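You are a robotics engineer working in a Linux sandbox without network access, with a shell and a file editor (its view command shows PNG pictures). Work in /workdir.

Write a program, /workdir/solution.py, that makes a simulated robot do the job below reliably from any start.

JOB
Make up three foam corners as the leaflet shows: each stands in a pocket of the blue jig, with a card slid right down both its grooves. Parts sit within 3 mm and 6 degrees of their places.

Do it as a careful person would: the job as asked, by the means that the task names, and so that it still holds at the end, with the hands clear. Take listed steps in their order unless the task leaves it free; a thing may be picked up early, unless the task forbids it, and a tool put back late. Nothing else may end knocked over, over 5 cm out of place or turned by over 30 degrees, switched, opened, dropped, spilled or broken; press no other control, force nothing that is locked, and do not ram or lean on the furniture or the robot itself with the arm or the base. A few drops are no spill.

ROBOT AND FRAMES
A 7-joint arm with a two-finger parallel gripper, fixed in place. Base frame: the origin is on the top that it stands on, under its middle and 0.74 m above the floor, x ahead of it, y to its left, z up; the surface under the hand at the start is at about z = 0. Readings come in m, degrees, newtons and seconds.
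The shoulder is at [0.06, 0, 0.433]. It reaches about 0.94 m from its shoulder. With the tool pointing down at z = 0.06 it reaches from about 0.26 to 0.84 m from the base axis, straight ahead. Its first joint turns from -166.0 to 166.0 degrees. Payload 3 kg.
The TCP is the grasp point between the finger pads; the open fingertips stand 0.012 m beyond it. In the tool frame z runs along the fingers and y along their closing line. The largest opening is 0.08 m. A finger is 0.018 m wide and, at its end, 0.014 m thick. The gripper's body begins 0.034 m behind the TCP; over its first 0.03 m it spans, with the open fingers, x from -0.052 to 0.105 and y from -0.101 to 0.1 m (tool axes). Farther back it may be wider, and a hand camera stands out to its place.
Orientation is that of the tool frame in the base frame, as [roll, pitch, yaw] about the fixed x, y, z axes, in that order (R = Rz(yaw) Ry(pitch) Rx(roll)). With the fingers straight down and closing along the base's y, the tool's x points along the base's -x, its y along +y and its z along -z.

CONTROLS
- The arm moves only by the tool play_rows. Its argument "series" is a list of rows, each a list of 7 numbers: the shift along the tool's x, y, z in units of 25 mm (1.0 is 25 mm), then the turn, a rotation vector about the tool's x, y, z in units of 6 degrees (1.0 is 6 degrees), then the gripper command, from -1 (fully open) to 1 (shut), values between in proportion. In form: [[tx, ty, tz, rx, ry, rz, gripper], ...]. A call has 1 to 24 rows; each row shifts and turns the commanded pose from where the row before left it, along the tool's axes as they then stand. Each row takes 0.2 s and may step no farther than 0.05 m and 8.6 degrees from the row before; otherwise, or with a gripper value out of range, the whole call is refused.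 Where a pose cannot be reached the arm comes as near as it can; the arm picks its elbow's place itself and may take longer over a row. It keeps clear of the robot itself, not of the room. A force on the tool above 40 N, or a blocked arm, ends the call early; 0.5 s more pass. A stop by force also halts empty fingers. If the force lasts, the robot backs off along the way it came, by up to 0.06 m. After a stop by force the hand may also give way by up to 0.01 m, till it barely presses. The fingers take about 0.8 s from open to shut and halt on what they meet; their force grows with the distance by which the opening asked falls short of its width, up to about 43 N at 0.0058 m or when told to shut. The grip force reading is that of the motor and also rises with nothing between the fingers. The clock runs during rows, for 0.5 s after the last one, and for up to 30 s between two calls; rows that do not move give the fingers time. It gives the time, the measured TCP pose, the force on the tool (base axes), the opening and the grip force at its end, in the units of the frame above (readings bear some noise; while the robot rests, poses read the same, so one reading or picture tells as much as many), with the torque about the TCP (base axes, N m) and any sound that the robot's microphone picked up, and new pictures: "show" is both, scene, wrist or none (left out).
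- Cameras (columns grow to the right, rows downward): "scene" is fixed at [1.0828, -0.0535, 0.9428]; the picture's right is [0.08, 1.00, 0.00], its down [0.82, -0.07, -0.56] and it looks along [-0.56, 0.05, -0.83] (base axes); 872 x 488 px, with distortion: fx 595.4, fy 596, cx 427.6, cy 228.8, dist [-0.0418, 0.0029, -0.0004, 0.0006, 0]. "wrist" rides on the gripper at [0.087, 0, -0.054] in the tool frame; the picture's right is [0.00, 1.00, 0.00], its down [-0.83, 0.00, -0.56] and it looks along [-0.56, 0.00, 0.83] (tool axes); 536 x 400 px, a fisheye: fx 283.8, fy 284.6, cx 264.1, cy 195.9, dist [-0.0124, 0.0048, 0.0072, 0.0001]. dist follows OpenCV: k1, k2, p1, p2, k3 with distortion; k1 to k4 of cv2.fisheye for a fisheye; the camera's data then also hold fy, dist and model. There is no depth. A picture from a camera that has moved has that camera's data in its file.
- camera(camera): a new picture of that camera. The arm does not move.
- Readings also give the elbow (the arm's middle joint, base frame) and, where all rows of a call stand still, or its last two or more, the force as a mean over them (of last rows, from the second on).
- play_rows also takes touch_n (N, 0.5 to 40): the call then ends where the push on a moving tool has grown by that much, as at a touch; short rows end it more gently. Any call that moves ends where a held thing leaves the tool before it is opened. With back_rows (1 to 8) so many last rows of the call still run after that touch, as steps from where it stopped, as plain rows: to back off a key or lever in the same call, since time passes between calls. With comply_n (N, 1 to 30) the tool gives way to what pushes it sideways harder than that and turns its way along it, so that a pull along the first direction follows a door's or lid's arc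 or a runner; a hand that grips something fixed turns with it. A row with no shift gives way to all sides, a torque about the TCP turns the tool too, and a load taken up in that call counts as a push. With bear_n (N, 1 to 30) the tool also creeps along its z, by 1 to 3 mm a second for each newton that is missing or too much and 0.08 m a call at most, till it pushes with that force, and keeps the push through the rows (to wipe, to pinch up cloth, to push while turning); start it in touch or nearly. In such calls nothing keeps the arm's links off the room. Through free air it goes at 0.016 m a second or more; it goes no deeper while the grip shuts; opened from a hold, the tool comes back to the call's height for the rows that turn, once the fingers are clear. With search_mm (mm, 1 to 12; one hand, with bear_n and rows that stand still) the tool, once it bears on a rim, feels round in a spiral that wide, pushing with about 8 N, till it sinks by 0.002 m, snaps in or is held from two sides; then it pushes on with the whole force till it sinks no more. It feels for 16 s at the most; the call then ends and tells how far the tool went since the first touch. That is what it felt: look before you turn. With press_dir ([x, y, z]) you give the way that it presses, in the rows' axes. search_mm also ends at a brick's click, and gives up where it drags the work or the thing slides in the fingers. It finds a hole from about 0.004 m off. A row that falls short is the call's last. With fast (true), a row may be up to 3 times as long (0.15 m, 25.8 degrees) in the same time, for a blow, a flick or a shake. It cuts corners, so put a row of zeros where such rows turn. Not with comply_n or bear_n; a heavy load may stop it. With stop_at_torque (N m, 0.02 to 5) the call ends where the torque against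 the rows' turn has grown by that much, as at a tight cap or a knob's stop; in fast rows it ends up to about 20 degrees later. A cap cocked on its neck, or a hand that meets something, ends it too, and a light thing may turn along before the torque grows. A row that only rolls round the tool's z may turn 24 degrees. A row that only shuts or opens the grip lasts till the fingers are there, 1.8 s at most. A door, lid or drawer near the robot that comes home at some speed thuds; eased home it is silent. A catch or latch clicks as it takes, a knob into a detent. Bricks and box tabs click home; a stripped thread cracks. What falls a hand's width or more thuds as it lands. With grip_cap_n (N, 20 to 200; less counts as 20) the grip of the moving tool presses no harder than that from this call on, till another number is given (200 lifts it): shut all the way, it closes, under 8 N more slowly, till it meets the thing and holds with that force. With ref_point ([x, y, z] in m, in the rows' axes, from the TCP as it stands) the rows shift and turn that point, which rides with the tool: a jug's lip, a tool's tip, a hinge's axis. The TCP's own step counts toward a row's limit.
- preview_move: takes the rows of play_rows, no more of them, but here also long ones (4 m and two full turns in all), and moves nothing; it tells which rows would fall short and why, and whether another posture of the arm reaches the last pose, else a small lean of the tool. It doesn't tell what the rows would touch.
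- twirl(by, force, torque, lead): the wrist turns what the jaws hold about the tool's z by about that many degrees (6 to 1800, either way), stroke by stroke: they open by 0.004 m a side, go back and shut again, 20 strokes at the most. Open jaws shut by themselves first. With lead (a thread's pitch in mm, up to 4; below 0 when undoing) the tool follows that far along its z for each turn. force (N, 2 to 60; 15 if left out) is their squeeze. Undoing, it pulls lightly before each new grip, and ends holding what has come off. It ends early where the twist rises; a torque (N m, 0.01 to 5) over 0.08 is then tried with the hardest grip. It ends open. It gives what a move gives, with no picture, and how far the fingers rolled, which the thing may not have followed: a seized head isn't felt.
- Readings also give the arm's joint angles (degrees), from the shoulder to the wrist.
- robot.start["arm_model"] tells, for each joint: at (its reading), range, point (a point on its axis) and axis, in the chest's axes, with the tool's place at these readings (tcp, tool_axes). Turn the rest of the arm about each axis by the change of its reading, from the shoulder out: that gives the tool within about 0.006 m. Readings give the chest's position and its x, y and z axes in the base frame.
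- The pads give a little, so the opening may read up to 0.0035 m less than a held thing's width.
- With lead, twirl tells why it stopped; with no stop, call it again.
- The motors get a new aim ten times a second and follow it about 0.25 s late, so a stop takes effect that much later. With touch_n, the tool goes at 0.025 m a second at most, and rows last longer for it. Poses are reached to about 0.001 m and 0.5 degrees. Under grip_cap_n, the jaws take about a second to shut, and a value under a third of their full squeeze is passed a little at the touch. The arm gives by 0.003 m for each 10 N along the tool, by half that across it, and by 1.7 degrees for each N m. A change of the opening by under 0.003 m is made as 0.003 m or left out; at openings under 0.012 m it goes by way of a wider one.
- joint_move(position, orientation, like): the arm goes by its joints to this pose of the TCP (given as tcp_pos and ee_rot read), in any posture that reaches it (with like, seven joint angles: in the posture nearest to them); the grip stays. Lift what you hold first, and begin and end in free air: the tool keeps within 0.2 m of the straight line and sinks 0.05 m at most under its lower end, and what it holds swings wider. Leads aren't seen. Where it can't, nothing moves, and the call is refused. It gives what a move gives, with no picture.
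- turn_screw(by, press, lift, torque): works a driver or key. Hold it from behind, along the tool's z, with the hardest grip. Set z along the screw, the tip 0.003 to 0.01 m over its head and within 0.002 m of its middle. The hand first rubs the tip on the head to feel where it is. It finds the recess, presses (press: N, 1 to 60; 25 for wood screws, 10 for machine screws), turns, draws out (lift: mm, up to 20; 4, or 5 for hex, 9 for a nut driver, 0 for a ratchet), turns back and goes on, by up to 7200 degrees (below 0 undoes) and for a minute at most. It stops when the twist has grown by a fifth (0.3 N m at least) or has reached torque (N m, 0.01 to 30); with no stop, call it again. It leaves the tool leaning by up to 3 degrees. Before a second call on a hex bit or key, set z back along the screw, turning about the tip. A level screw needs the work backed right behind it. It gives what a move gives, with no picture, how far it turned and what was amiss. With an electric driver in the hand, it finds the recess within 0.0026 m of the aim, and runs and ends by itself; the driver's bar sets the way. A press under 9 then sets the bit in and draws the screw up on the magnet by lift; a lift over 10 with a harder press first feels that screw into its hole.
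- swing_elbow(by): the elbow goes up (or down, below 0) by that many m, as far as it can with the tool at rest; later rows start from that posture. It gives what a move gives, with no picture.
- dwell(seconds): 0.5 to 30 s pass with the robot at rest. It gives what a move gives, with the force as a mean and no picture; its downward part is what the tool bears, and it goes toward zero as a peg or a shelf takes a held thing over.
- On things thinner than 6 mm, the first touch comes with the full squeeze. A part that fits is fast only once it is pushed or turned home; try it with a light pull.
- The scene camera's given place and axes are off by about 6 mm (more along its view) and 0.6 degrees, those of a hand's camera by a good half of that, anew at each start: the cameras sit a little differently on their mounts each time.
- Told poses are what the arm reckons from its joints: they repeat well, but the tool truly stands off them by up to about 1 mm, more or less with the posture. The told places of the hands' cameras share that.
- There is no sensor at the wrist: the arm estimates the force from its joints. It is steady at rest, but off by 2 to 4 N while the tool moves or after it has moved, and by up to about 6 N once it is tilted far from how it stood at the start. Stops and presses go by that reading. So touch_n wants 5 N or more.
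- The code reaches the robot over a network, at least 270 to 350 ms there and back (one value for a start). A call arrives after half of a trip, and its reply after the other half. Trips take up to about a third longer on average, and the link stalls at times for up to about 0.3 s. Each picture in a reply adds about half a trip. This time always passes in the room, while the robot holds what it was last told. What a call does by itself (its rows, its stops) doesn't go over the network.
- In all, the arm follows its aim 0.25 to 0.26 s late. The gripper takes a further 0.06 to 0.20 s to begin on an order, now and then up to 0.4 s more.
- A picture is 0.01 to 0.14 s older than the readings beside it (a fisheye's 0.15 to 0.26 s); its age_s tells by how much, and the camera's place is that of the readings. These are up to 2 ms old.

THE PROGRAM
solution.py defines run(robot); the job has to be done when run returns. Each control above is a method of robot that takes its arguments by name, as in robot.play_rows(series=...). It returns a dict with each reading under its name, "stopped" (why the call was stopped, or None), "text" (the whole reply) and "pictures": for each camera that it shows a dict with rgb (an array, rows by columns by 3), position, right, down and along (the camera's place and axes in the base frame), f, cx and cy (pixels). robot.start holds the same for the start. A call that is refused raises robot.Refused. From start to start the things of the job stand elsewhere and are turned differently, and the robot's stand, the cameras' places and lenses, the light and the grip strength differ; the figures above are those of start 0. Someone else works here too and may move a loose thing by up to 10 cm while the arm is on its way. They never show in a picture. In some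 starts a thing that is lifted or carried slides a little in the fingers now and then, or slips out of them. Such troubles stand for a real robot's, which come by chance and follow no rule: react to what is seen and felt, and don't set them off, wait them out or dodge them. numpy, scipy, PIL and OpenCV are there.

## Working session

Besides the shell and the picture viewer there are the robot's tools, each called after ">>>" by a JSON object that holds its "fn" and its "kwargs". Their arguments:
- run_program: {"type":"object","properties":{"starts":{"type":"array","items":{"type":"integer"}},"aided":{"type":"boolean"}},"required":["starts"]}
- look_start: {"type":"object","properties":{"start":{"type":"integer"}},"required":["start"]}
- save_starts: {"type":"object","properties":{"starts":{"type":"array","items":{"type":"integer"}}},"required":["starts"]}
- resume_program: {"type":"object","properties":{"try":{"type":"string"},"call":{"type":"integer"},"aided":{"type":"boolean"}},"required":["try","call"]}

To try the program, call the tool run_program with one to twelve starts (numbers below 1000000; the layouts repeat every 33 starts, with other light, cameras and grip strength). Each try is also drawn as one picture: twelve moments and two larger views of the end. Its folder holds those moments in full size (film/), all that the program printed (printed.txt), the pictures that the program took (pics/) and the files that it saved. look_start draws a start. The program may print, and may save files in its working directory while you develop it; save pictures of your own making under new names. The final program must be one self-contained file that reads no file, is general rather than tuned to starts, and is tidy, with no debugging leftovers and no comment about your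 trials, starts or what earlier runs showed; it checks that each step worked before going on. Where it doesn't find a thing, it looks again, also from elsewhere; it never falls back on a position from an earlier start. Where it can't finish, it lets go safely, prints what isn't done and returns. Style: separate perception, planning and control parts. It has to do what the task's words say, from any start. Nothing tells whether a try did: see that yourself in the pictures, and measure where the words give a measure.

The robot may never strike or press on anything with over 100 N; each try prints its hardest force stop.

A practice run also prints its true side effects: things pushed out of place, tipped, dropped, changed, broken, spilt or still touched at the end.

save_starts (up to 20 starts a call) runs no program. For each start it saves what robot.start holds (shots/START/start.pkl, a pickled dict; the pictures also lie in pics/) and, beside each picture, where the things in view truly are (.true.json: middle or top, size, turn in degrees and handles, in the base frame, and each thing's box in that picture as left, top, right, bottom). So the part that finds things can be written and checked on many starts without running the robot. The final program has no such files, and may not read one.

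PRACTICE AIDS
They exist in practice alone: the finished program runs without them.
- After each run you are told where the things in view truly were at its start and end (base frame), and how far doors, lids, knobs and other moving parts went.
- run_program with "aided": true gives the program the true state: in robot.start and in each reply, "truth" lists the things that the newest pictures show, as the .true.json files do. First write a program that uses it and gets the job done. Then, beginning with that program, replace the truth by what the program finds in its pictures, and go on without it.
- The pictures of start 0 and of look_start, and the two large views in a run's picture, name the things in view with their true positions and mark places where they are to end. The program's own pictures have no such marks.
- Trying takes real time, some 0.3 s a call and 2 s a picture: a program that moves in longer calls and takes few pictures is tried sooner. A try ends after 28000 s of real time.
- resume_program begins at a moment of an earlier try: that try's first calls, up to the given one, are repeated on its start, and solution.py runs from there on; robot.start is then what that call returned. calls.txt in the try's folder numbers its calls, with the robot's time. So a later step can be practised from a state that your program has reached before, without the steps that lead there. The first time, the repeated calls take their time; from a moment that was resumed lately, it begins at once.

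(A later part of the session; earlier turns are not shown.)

View /workdir/tmp/a.png

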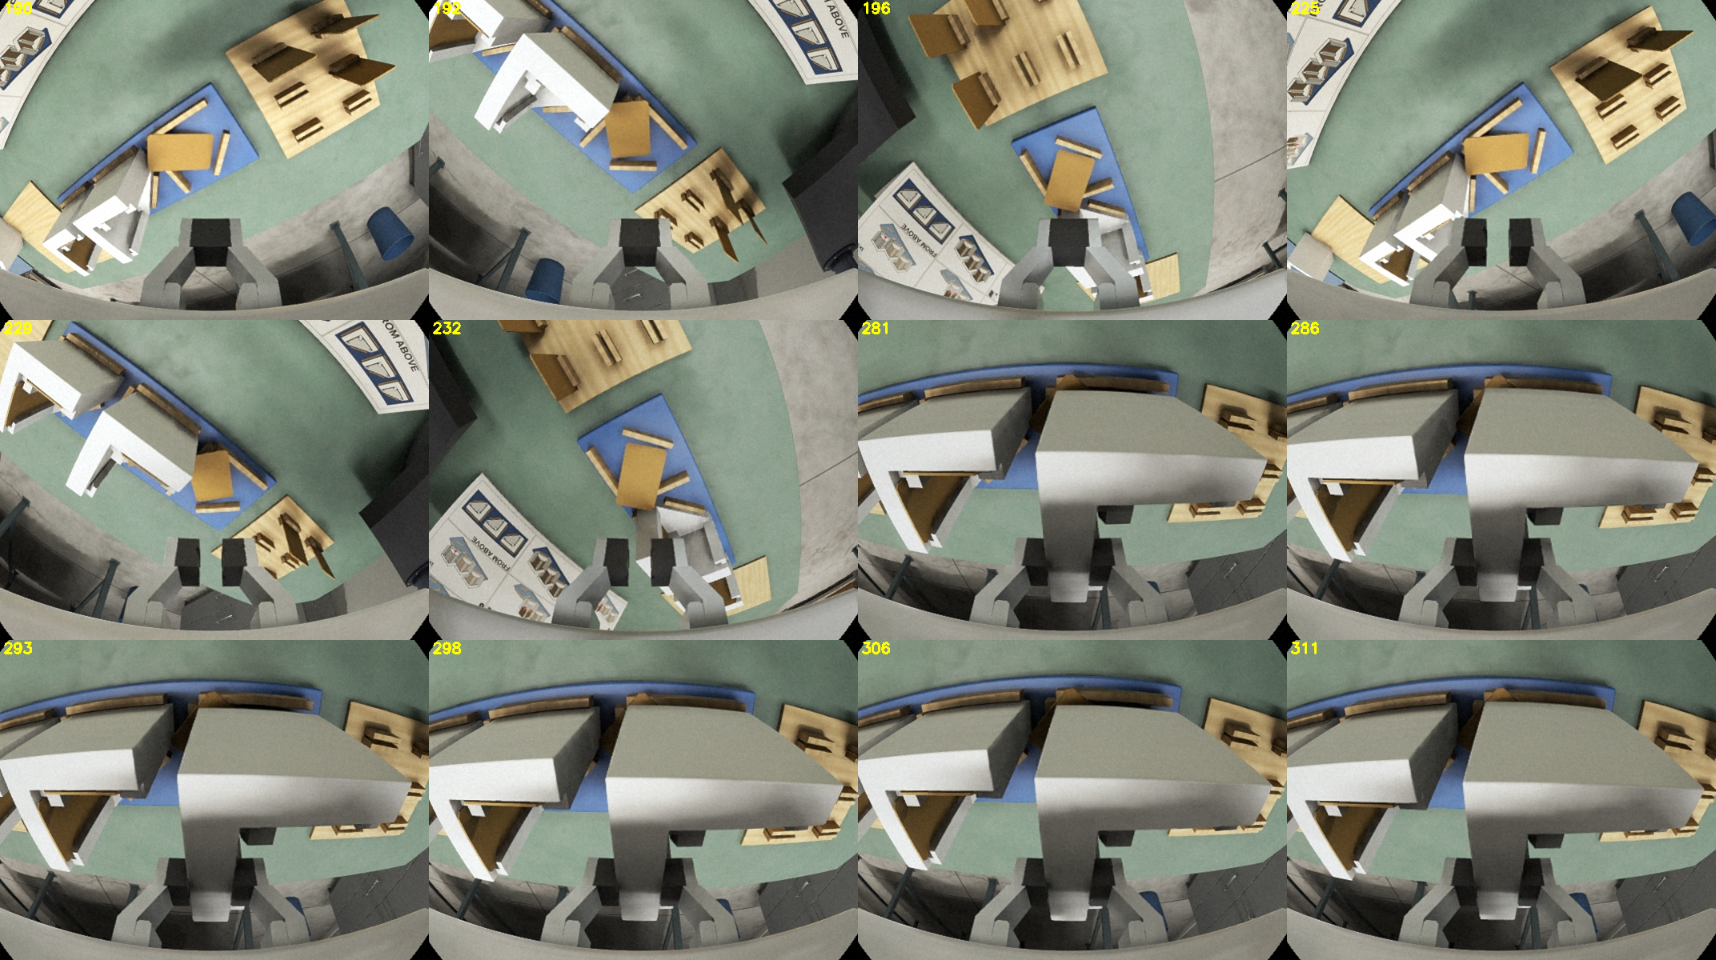

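```bash
cd /workdir && wc -l src/*.py && cat src/g_job.py
```

```text
   358 src/a_head.py
   298 src/b_view.py
   274 src/c_find.py
   143 src/c_stray.py
   385 src/d_plan.py
   400 src/d_stray.py
   151 src/e_control.py
   303 src/f_scout.py
   591 src/g_job.py
  2903 total


# ======================================================================================
# The job
# ======================================================================================

SETBACKS, STEPS, STRAY_MOVES = 6, 30, 14  # how many of each are borne before the robot goes on to something else
EASY_PUSHES = 6  # the most that a series of pushes may cost while the stand is in the way
OVER_NEIGHBOURS, OVER_FENCES = 112 * MM, 24 * MM  # heights of a held corner over its place
LOW_CARRY, HIGH_CARRY = 58 * MM, 148 * MM  # heights over the table of a corner carried round or over the others
CARD_HOVER, CARD_LIFT, CARD_RELEASE = 0.115, 0.178, 0.129  # heights of the tool
FIRM_CARD, ONE_CARD = 1.05 * MM, 2.5 * MM  # between these openings the pads have one card well in hand
LEAST_OPENING = {FOAM: 10 * MM, CARD: 0.05 * MM, STAND: 6 * MM}


class Job:
    """The steps of the job. Each checks its outcome and raises Trouble where that isn't right."""

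    def __init__(self, robot):
        self.reach, self.world = Reach(robot.start), World()
        self.arm = Arm(robot, self.reach, self.world.obstacles)
        self.eyes = Eyes(self.arm, robot.start)
        self.scout = Scout(self.arm, self.reach, self.eyes, self.world)
        self.held = self.in_hand = self.as_pinched = None

    def insist(self, step, *arguments):
        """Repeat a step till it has nothing left to do, backing off after setbacks; gives whether it got so far.

        A picture or a plan with nothing in it to fit counts as a setback too.
        """
        setbacks = 0
        for _ in range(STEPS):
            try:
                if not step(*arguments):
                    return True
            except (Trouble, ValueError) as trouble:
                print(f"Setback: {trouble}.")
                self.withdraw()
                setbacks += 1
                if setbacks == SETBACKS or isinstance(trouble, DeadEnd):
                    break
        return False

    def withdraw(self):
        """Note what the fingers have lost, and rise to a safe height."""
        if not self.holds():
            if self.held in (FOAM, CARD):
                self.world.lose(self.held, self.arm.tool @ self.in_hand)
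            self.held = None
        try:
            if self.arm.aim[2, 3] < TRAVEL_HEIGHT:
                self.arm.move(shifted(self.arm.aim, 0.04 * UP), stride=10 * MM)
            self.arm.travel(self.reach.kept_out(at_height(self.arm.aim, max(self.arm.aim[2, 3], CARRY_HEIGHT))))
        except Trouble:
            self.arm.straighten()

    # ---- Holding

    def holds(self):
        return self.held is not None and self.arm.opening > LEAST_OPENING[self.held]

    def take(self, solid, in_hand):
        """Pinch a thing, which then lies at that pose in the tool's frame."""
        self.arm.pinch(CARD_SQUEEZE if solid is CARD else FOAM_SQUEEZE)
        self.held, self.in_hand, self.as_pinched = solid, in_hand, in_hand

    def look_with_load(self):
        """A view from the hand, and the held thing as it shows there."""
        view = self.eyes.wrist()
        if not self.holds():
            raise Trouble("the fingers hold nothing")
        if self.held is FOAM:
            pose = fit_held_corner(view, view.tool @ self.in_hand)
        else:
            pose = fit_held_card(view, view.tool @ self.as_pinched)
        if pose is not None:
            self.in_hand = inverse(view.tool) @ pose
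        return view, [(self.held, view.tool @ self.in_hand)]

    def tool_for(self, pose, height=0.0):
        """The pose of the tool that puts the held thing at a height above a pose."""
        return shifted(pose, height * UP) @ inverse(self.in_hand)

    def release(self):
        self.arm.open({FOAM: FOAM_OPENING, CARD: 10 * MM, STAND: RAIL_OPENING}[self.held])
        self.held = None
        self.arm.move(backed_off(self.arm.aim, 0.045), stride=20 * MM)

    def empty_hand(self):
        """Put a held part where it can be taken anew."""
        if self.held is FOAM:
            self.rest_corner()
        elif self.held is CARD:
            self.return_card()

    def let_go(self):
        """Lower a held part onto the roomiest of the places that corners were taken from, and open the fingers."""
        if self.held is None:
            return
        place = max(self.world.vacated, key=lambda pose: gap([(FOAM, pose)], self.world.things()), default=self.arm.aim)
        self.arm.travel(self.reach.within(make_pose([*place[:2, 3], CARRY_HEIGHT], self.arm.aim[:3, :3])))
        self.arm.feel(shifted(self.arm.aim, -lowest(self.held, self.arm.aim @ self.in_hand) * UP))
        self.release()

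    # ---- Pushing

    def back_up(self, start):
        """Lift the fingers off what they have pushed; gives how far they have come over the table."""
        self.arm.move(self.reach.within(shifted(self.arm.aim, 0.02 * UP)), stride=10 * MM)
        return (self.arm.aim - start)[:3, 3] * [1, 1, 0]

    def nudge(self, way, opening):
        """Let the fingers down to a way's start, or onto what they touch just above it, and push along the way."""
        hover = at_height(way[0], CARD_HOVER)
        self.arm.open(opening)
        self.arm.travel(shifted(hover, max(0.29 - self.reach.wrist_radius(hover), 0) * self.reach.outward(hover)))
        if self.arm.feel(shifted(way[0], 3 * SKIM * UP)) < SKIM and self.arm.feel(way[0], 1.5 * MM) < 2 * SKIM:
            self.arm.slide(way[1:])
        return self.back_up(way[0])

    # ---- Corners

    def grip_corner(self, foam, grasp):
        """Pinch a corner's wall; gives where the corner stood."""
        self.arm.open(FOAM_OPENING)
        self.arm.travel(backed_off(foam @ grasp.tool, 0.05))
        seen = self.scout.confirm(self.eyes.wrist(), FOAM, foam, doubts(4, 2, 2, 3))
        if seen is None:
            self.world.lose(FOAM, foam)
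            raise Trouble("the corner isn't where it was")
        self.arm.move(backed_off(seen @ grasp.tool, 0.035))
        if self.arm.feel(seen @ grasp.tool) > 3 * MM:
            raise Trouble("the fingers didn't get down to the corner")
        self.take(FOAM, grasp.held)
        return seen

    def choose_grasp(self, foam, seat):
        """A grasp of a corner's top or, if it isn't level, of a wall's end; None if none fits."""
        if tilt_of(foam) < TUMBLED and (grasp := plan_grasp(self.reach, foam, seat, self.world.things(foam))):
            return grasp
        return self.first_fitting(END_GRASPS, foam) if tilt_of(foam) > LEVEL else None

    def first_fitting(self, grasps, foam):
        return next((grasp for grasp in grasps if grasp_fits(self.reach, grasp, foam, self.world.things(foam))
                     and self.arm.reaches(foam @ grasp.tool)), None)

    def lift_corner(self, foam, grasp):
        """Grip a corner and lift it to the height for carrying; further where it has slid in the fingers."""
        self.world.vacated.append(self.grip_corner(foam, grasp))
        self.world.forget(foam)
        rise = max(LOW_CARRY - lowest(FOAM, self.arm.aim @ self.in_hand), 0.02)
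        while rise > 4 * MM:
            self.arm.move(self.reach.within(shifted(self.arm.aim, rise * UP)), stride=10 * MM)
            self.look_with_load()
            rise = LOW_CARRY - lowest(FOAM, self.arm.aim @ self.in_hand)

    def tug_corner(self, foam, nip):
        """Draw a corner that stands too far off nearer, by the tip of a wall."""
        self.grip_corner(foam, nip)
        start, nearer = self.arm.aim, plan_tug(self.reach, foam, nip, self.world.things(foam))
        self.world.lose(FOAM, foam)
        self.arm.move(shifted(start, 0.012 * UP), shifted(start, nearer + 0.012 * UP), stride=6 * MM)
        self.arm.feel(shifted(start, nearer + 4 * MM * UP), 2 * MM)
        self.release()

    def tip_corner(self, way):
        """Slip the shut fingers under the ridge of a corner that lies like a roof, and tip it onto its floor."""
        self.arm.open(0.0)
        self.arm.travel(way[0])
        if self.arm.feel(way[1]) > 3 * MM:
            raise Trouble("the fingers met something on the way under the corner")
        self.arm.move(*way[2:], stride=6 * MM)
        self.arm.move(backed_off(self.arm.aim, 0.05), stride=20 * MM)

    def steer_corner(self, foam, way):
        """Turn and push a corner that lies like a roof, with the fingers astride its ridge."""
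        self.arm.open(SADDLE_OPENING)
        self.arm.travel(shifted(way[0], 0.015 * UP))
        for pose in way:
            if self.arm.feel(pose) > 5 * MM:
                break
        self.arm.open(FULL_OPENING)
        self.world.lose(FOAM, foam, self.back_up(way[0]))

    def pick_corner(self, seat):
        """Lift the first loose corner that can be gripped, or bring one to where or how it can be."""
        for foam in self.scout.find_corners():
            roof, surroundings = lies_like_a_roof(foam), (self.world.edge, self.world.things(foam))
            if grasp := self.choose_grasp(foam, seat):
                self.lift_corner(foam, grasp)
            elif tilt_of(foam) < TUMBLED and (nip := self.first_fitting(NIPS, foam)):
                self.tug_corner(foam, nip)
            elif roof and (way := plan_tipping(self.reach, foam, *surroundings)) and self.arm.reaches(way[1]):
                self.tip_corner(way)
            elif roof and (way := plan_saddle(self.reach, foam, *surroundings)):
                self.steer_corner(foam, way)
            else:
                continue
            return
        raise DeadEnd("no loose corner can be gripped")

    def carry_corner(self, place):
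        """Take the held corner to above a place, low over the table as far as there is a way; gives how high above."""
        world, arm = self.world, self.arm
        height = LOW_CARRY - lowest(FOAM, place)
        goal, tumbled = self.tool_for(place, height), max(tilt_of(arm.aim @ self.in_hand), tilt_of(place)) > TUMBLED
        if world.astray(FOAM) == 1 + len(world.lying(FOAM)) and arm.aim[2, 3] < TRAVEL_HEIGHT and not tumbled:
            route = plan_low_route(self.reach, arm.aim, goal, self.in_hand, world.things())
            arm.move(*route, stride=25 * MM)
            if route[-1] is goal:
                arm.raise_elbow()
                return height
            self.look_with_load()
        hang = arm.aim[2, 3] - lowest(FOAM, arm.aim @ self.in_hand)
        arm.travel(self.tool_for(place, OVER_NEIGHBOURS), max(hang + HIGH_CARRY, SWING_HEIGHT * tumbled))
        return OVER_NEIGHBOURS

    def rest_corner(self):
        """Put the held corner down on a free place."""
        world = self.world
        places = resting_places(self.reach, self.arm.aim @ self.in_hand, self.in_hand,
                                [world.jig, *world.vacated], world.edge, world.things())
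        place = next((place for place in itertools.islice(places, 40) if self.arm.reaches(self.tool_for(place))), None)
        if place is None:
            raise Trouble("there is no free place to put the corner on")
        for height in (self.carry_corner(place), 0.02):
            self.arm.move(self.tool_for(place, height))
            self.look_with_load()
        self.arm.feel(self.tool_for(place, -7 * MM), 2 * MM)
        world.note(FOAM, self.arm.tool @ self.in_hand)
        self.release()

    def seat_corner(self, pocket):
        """Bring the held corner down into a pocket, looking at both on the way, and let it go there."""
        world = self.world

        def line_up(height, doubt):
            self.arm.move(self.tool_for(world.seat(pocket), height))
            view, load = self.look_with_load()
            if not can_seat(self.reach, self.tool_for(world.seat(pocket)), world.things()):
                raise Trouble("the corner has swung in the fingers")
            jig = self.scout.confirm(view, JIG, world.jig, doubts(doubt, 1, 0.2, 1), load, POSSIBLE)
            world.jig = world.jig if jig is None else jig
            return jig is not None

        if not any(line_up(height, 3) for height in (self.carry_corner(world.seat(pocket)), OVER_NEIGHBOURS)):
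            self.rest_corner()
            self.scout.find_jig()
            raise Trouble("the jig wasn't where it had been")
        line_up(OVER_FENCES, 1)
        self.arm.move(self.tool_for(world.seat(pocket), OVER_FENCES - 2 * MM))
        self.arm.feel(self.tool_for(world.seat(pocket), -0.5 * MM))
        foam = self.look_with_load()[1][0][1]
        if (foam - world.seat(pocket))[2, 3] > 4 * MM:
            raise Trouble("the corner doesn't go down into its pocket")
        world.seated[pocket] = foam
        self.release()

    def fetch_corner(self, pocket):
        """Do the next thing that brings a corner to an empty pocket."""
        seat = self.world.seat(pocket)
        if self.held is not FOAM:
            self.empty_hand()
            self.pick_corner(seat)
        elif can_seat(self.reach, self.tool_for(seat), self.world.things()):
            self.seat_corner(pocket)
        else:
            self.rest_corner()

    def centre_corner(self, pocket):
        """Slide a corner to the middle of its pocket by one of its walls, whose card the pinch takes along."""
        world = self.world
        foam, seat = world.seated[pocket], world.seat(pocket)
        grasp = plan_grasp(self.reach, foam, seat, [thing for thing in world.things(foam) if thing[0] is not CARD])
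        if grasp is None or grasp.skew:
            raise Trouble("the corner can't be gripped in its pocket")
        self.grip_corner(foam, grasp)
        inward = -GROOVES[grasp.wall][:3, 1] * MM * ((pocket, grasp.wall) in world.faced)
        self.arm.feel(self.tool_for(seat @ make_pose(inward)))
        world.seated[pocket] = seat
        self.release()

    # ---- The stand

    def confirm_stand(self, view, load=()):
        """Check the stand's place in a view; where it isn't there, find it anew."""
        stand = self.scout.confirm(view, STAND, self.world.stand, doubts(3, 0.5, 0.1, 2), load, 0.63)
        if stand is None:
            self.scout.find_stand([self.world.stand])
            raise Trouble("the card stand wasn't where it had been")
        self.world.stand = stand

    def slide_stand(self, goal):
        """Move the stand to a pose by what the fingers hold of it."""
        held = inverse(self.arm.tool) @ self.world.stand
        try:
            self.arm.move(goal @ inverse(self.world.stand) @ self.arm.aim, stride=8 * MM)
        finally:
            self.world.stand = levelled(self.arm.tool @ held)

    def move_stand(self, goals):
        """Slide the empty stand by a slot's rails to the first goal with room for the hand; gives whether any had."""
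        world = self.world
        for goal in goals:
            tool = plan_rail_grasp(self.reach, world.stand, goal, world.apart_from_stand(), world.strays)
            if tool is not None:
                break
        else:
            return False
        self.arm.open(RAIL_OPENING)
        self.arm.travel(backed_off(tool, 0.03))
        if self.arm.feel(tool) > 3 * MM:
            raise Trouble("the fingers met something on the way to the card stand")
        self.take(STAND, np.eye(4))
        try:
            if not self.holds():
                raise Trouble("the fingers missed the card stand's rails")
            self.slide_stand(goal)
        finally:
            self.release()
        return True

    def make_room(self, card):
        """Slide the empty stand aside, with a stray card on it or away from one; gives whether it did."""
        world, before = self.world, self.world.stand
        if world.stocked or apart(before, world.stand_home)[0] > 0.2 or apart(before, footing(card))[0] > 0.3:
            return False
        if not self.move_stand(roomier_places(self.reach, before, world.jig, world.edge, world.apart_from_stand())):
            return False
        world.lose(CARD, card, (world.stand - before)[:3, 3] / 2)
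        return True

    def put_stand_back(self):
        """Slide the empty stand back to its place; gives whether it was out of place."""
        world = self.world
        if world.stocked:
            return False
        self.confirm_stand(self.scout.look_at(world.stand, height=TRAVEL_HEIGHT))
        distance, angle = apart(levelled(world.stand), world.stand_home)
        if distance < 0.012 and angle < 8:
            return False
        way_back = step_between(levelled(world.stand), plan_stand_return(self.reach, world.stand, world.stand_home))
        if not self.move_stand(world.stand @ step_pose(part * way_back) for part in (1, 0.75, 0.5)):
            raise Trouble("the hand has no room to slide the card stand back")
        return True

    # ---- Cards

    def pinch_card(self, in_hand):
        self.take(CARD, in_hand)
        if self.arm.opening > ONE_CARD:
            self.release()
            raise Trouble("the fingers closed on more than one card")

    def pick_card(self):
        """Take the next card from the stand, first drawing the stand out by it if the one after needs room."""
        world = self.world
        if not world.stocked:
            raise DeadEnd("no card is left in the stand")
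        slots = plan_card_order(self.reach, world.stand, world.stocked, world.jig, world.strays)
        corners = [thing for thing in world.things() if thing[0] is FOAM]
        self.arm.open(CARD_OPENING)
        tool = plan_card_grasp(self.reach, world.stand @ SLOTS[slots[0]], corners)[0]
        self.arm.travel(self.reach.kept_out(at_height(tool, TRAVEL_HEIGHT)))
        self.confirm_stand(self.eyes.wrist())
        tool, in_hand = plan_card_grasp(self.reach, world.stand @ SLOTS[slots[0]], corners)
        self.arm.move(backed_off(tool, 0.035))
        if self.arm.feel(tool) > 3 * MM:
            raise Trouble("the fingers met something on the way to the card")
        self.pinch_card(in_hand)
        if not self.holds():
            world.stocked.remove(slots[0])
            raise Trouble("the fingers found no card in the slot")
        shift = plan_stand_shift(self.reach, world.stand, slots[:2], world.edge, world.apart_from_stand(),
                                 world.lying(CARD))
        if shift.any():
            self.slide_stand(shifted(world.stand, shift))
        self.draw_card(slots[0])

    def check_card(self):
        """The pads close further on a card that has slid towards their tips."""
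        if self.arm.opening < FIRM_CARD:
            raise Trouble("the card has slid in the fingers")

    def draw_card(self, slot):
        """Lift the pinched card out of its slot; one that slides in the fingers at once is set back into it."""
        world, pinched_at = self.world, self.arm.aim
        world.stocked.remove(slot)
        self.arm.move(shifted(pinched_at, 0.025 * UP), stride=10 * MM)
        if self.holds() and self.arm.opening < FIRM_CARD and self.arm.feel(pinched_at) < RAIL_HEIGHT + 2 * MM:
            world.stocked.add(slot)
            self.release()
            raise Trouble("the card has slid in the fingers")
        self.check_card()
        room = np.clip(world.edge.inside(self.arm.aim) - 0.1, 0, 0.025)
        clear = shifted(self.arm.aim, room * away_from_robot(self.reach, world.stand))
        self.arm.move(clear, at_height(clear, CARD_LIFT if world.stocked else CARD_HOVER), stride=25 * MM)
        self.check_card()

    def scoop_card(self, card, way, in_hand):
        """Raise a stray card's free end with one pad, pinch it by its faces and lift it."""
        self.arm.open(SCOOP_OPENING)
        self.arm.travel(way[0])
        if self.arm.feel(way[1]) > 3 * MM:
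            raise Trouble("the fingers met something on the way to the stray card")
        self.arm.move(*way[2:], stride=6 * MM)
        self.pinch_card(in_hand)
        if not self.holds():
            self.release()
            raise Trouble("the fingers missed the stray card")
        self.world.forget(card)
        self.arm.move(backed_off(self.arm.aim, 0.025), stride=10 * MM)
        self.arm.move(self.reach.within(self.reach.kept_out(at_height(self.arm.aim, CARD_LIFT))), stride=25 * MM)

    def free_slot(self, in_hand, *but):
        """An empty slot for a card that is held so, and the card's pose in the stand's frame; None if there is none."""
        world = self.world
        slots = plan_card_order(self.reach, world.stand, world.empty_slots(), world.jig, world.strays)
        slots.sort(key=world.awkward.count)
        return plan_slot(self.reach, world.stand, slots, in_hand, world.edge, world.things(*but))

    def try_scoop(self, card):
        """Scoop a stray card up and stand it in a slot, if there is a way to; gives whether there was."""
        world = self.world
        for way, in_hand in scoops(self.reach, card, END_HOLDS + SIDE_HOLDS, world.edge, world.things(card)):
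            if self.free_slot(in_hand, card) and self.arm.reaches(way[1]):
                self.scoop_card(card, way, in_hand)
                self.return_card()
                return True
        return False

    def try_nudge(self, card, futile, most=np.inf):
        """Push a stray card on, in no direction that has proved futile; gives whether there was a way to."""
        world = self.world
        if nudge := plan_nudge(self.reach, card, futile, world.edge, world.things(card), most):
            futile.append(nudge[0])
            world.lose(CARD, card, self.nudge(*nudge))
        return nudge is not None

    def retrieve_card(self, place):
        """Bring a card that has gone astray near a place back to the stand; gives whether that worked.

        One that is hard to push anywhere is left till the stand is empty and can be slid aside.
        """
        world, futile, before, stock = self.world, [], np.eye(4), len(self.world.stocked)
        for _ in range(STRAY_MOVES):
            if (card := self.scout.find_astray(CARD, place)) is None:
                return False
            if CARD.distance(transform(inverse(world.stand @ before) @ card, CARD_OUTLINE)).max() > 8 * MM:
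                futile, before = [], inverse(world.stand) @ card
            if slots := [slot for slot in world.empty_slots() if stands_at(card, world.stand @ SLOTS[slot])]:
                world.stocked.add(slots[0])
                world.forget(card)
            elif not (self.try_scoop(card) or self.try_nudge(card, futile, EASY_PUSHES) or self.make_room(card)
                      or (not world.stocked and self.try_nudge(card, futile))):
                return False
            if len(world.stocked) > stock:
                return True
            place = world.lost_at[CARD][-1]
        return False

    def restock(self):
        """Retrieve a card from where one was lost; once the stand is empty, look for it everywhere else too."""
        world = self.world
        for place in world.places_to_search(CARD)[:1 if world.stocked else None]:
            if self.retrieve_card(place):
                return

    def return_card(self):
        """Stand the held card in an empty slot. A touch on the slot's rail first tells how far the card juts out."""
        world = self.world
        if not (free := self.free_slot(self.as_pinched)):
            raise DeadEnd("the card can't be stood in any slot")
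        slot, place = free

        def tool_for(height, aside=0.0):
            return self.tool_for(world.stand @ place @ make_pose((0, aside, 0)), height)

        self.in_hand = self.as_pinched
        self.arm.travel(tool_for(0.11), CARRY_HEIGHT)
        self.confirm_stand(self.eyes.wrist(), [(CARD, self.arm.tool @ self.in_hand)])
        self.arm.move(tool_for(RAIL_HEIGHT + 0.022, 5 * MM))
        self.arm.feel(tool_for(RAIL_HEIGHT - 0.015, 5 * MM), 2 * MM)
        jut = (self.arm.tool - tool_for(RAIL_HEIGHT, 5 * MM))[2, 3]
        self.in_hand = self.as_pinched = self.as_pinched @ make_pose(-jut * place[2, :3])
        self.arm.move(tool_for(RAIL_HEIGHT + 5 * MM, 5 * MM))
        for aside in (0, 0.7, -0.7, 1.4, -1.4, 2.1, -2.1):
            self.arm.move(tool_for(RAIL_HEIGHT + 5 * MM, aside * MM))
            if self.arm.feel(tool_for(2 * MM, aside * MM), 2 * MM) < 8 * MM:
                break
        else:
            world.awkward.append(slot)
            raise Trouble("the card doesn't go into its slot")
        if tilt_of(place) < LEVEL:
            world.stocked.add(slot)
        else:
            world.awkward.append(slot)
            world.lose(CARD, world.stand @ place)
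        self.release()

    def face_wall(self, pocket, groove):
        """Fetch a card and slide it down a groove, lined up by eye; where it catches, try a little to either side."""
        world = self.world
        if world.astray(CARD):
            self.restock()
        self.pick_card()
        way = max((GROOVES[groove], GROOVES[groove] @ HALF_TURN),
                  key=lambda pose: self.reach.roll_spare(self.tool_for(world.seated[pocket] @ pose)))

        def tool_for(height, off_wall=0.0, along=0.0):
            offset = make_pose(GROOVES[groove][:3, :3] @ [along, -off_wall, 0])
            return self.tool_for(world.seated[pocket] @ offset @ way, height)

        def line_up(height):
            self.arm.move(tool_for(height, 2 * MM))
            view, load = self.look_with_load()
            self.check_card()
            foam = self.scout.confirm(view, FOAM, world.seated[pocket], doubts(3, 1, 0.4, 2), load)
            if foam is None:
                raise Trouble("the corner wasn't where it had been")
            world.seated[pocket] = foam

        self.arm.travel(tool_for(0.108, 2 * MM), CARRY_HEIGHT)
        line_up(0.108)
        for along in (0, 2 * MM, -2 * MM):
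            line_up(0.089)
            self.arm.move(tool_for(0.086, 2 * MM, along))
            if self.arm.feel(tool_for(0.077, 2 * MM, along), 2 * MM) < 3 * MM:
                self.arm.move(tool_for(0.077, 0, along))
                if (self.arm.feel(tool_for(0.065, 0, along), 1.5 * MM) < 3 * MM
                        and self.arm.feel(at_height(tool_for(0.0, 0, along), CARD_RELEASE), 5 * MM) < 3 * MM):
                    world.faced.add((pocket, groove))
                    self.release()
                    return
            self.arm.move(tool_for(0.086, 0, along), stride=10 * MM)
        raise Trouble("the card doesn't go into its groove")

    def press_card(self, pocket, groove, proud):
        """Push a card that stands proud right down with the shut fingertips."""
        card = self.world.seated[pocket] @ GROOVES[groove]
        tool = plan_card_grasp(self.reach, card, [])[0]
        top = card[2, 3] + CARD_HEIGHT + FINGERTIP
        self.arm.open(0.0)
        self.arm.travel(at_height(tool, top + proud + 0.01))
        if self.arm.feel(at_height(tool, top), 2 * MM, 15) > 2 * HEIGHT_TOLERANCE:
            self.world.faced.remove((pocket, groove))
            self.world.lose(CARD, card)
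            raise Trouble("the card is stuck in its groove")
        self.arm.move(backed_off(self.arm.aim, 0.03))

    # ---- The whole

    def advance(self, pocket):
        """Do the next thing that a pocket needs; gives whether it needed anything."""
        world = self.world
        if pocket not in world.seated:
            self.fetch_corner(pocket)
            return True
        self.empty_hand()
        offset, prouds = self.scout.inspect(pocket)
        highest = max(prouds, key=prouds.get, default=None)
        empty = [groove for groove in range(len(GROOVES)) if groove not in prouds]
        if np.linalg.norm(offset[:2]) > PLACE_TOLERANCE or abs(offset[5]) > TURN_TOLERANCE:
            self.centre_corner(pocket)
        elif prouds and prouds[highest] > HEIGHT_TOLERANCE:
            self.press_card(pocket, highest, prouds[highest])
        elif empty:
            self.face_wall(pocket, empty[0])
        else:
            return False
        return True

    def work(self):
        """Make up the corners one after another and tidy up, then go over it all again; gives what isn't done."""
        if not self.insist(self.scout.survey):
            return ["the jig and the card stand weren't both found, so no corner is made up"]
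        for _ in range(2):
            undone = [f"the corner in pocket {pocket + 1} isn't made up"
                      for pocket in range(len(POCKETS)) if not self.insist(self.advance, pocket)]
            if not (self.insist(self.empty_hand) or self.insist(self.let_go)):
                undone.append("the hand still holds a part")
            elif not self.insist(self.put_stand_back):
                undone.append("the card stand isn't back in its place")
        return undone


def run(robot):
    job = Job(robot)
    undone = job.work()
    job.withdraw()
    print("Not done: " + "; ".join(undone) + "." if undone else "Done: three corners are made up.")
```

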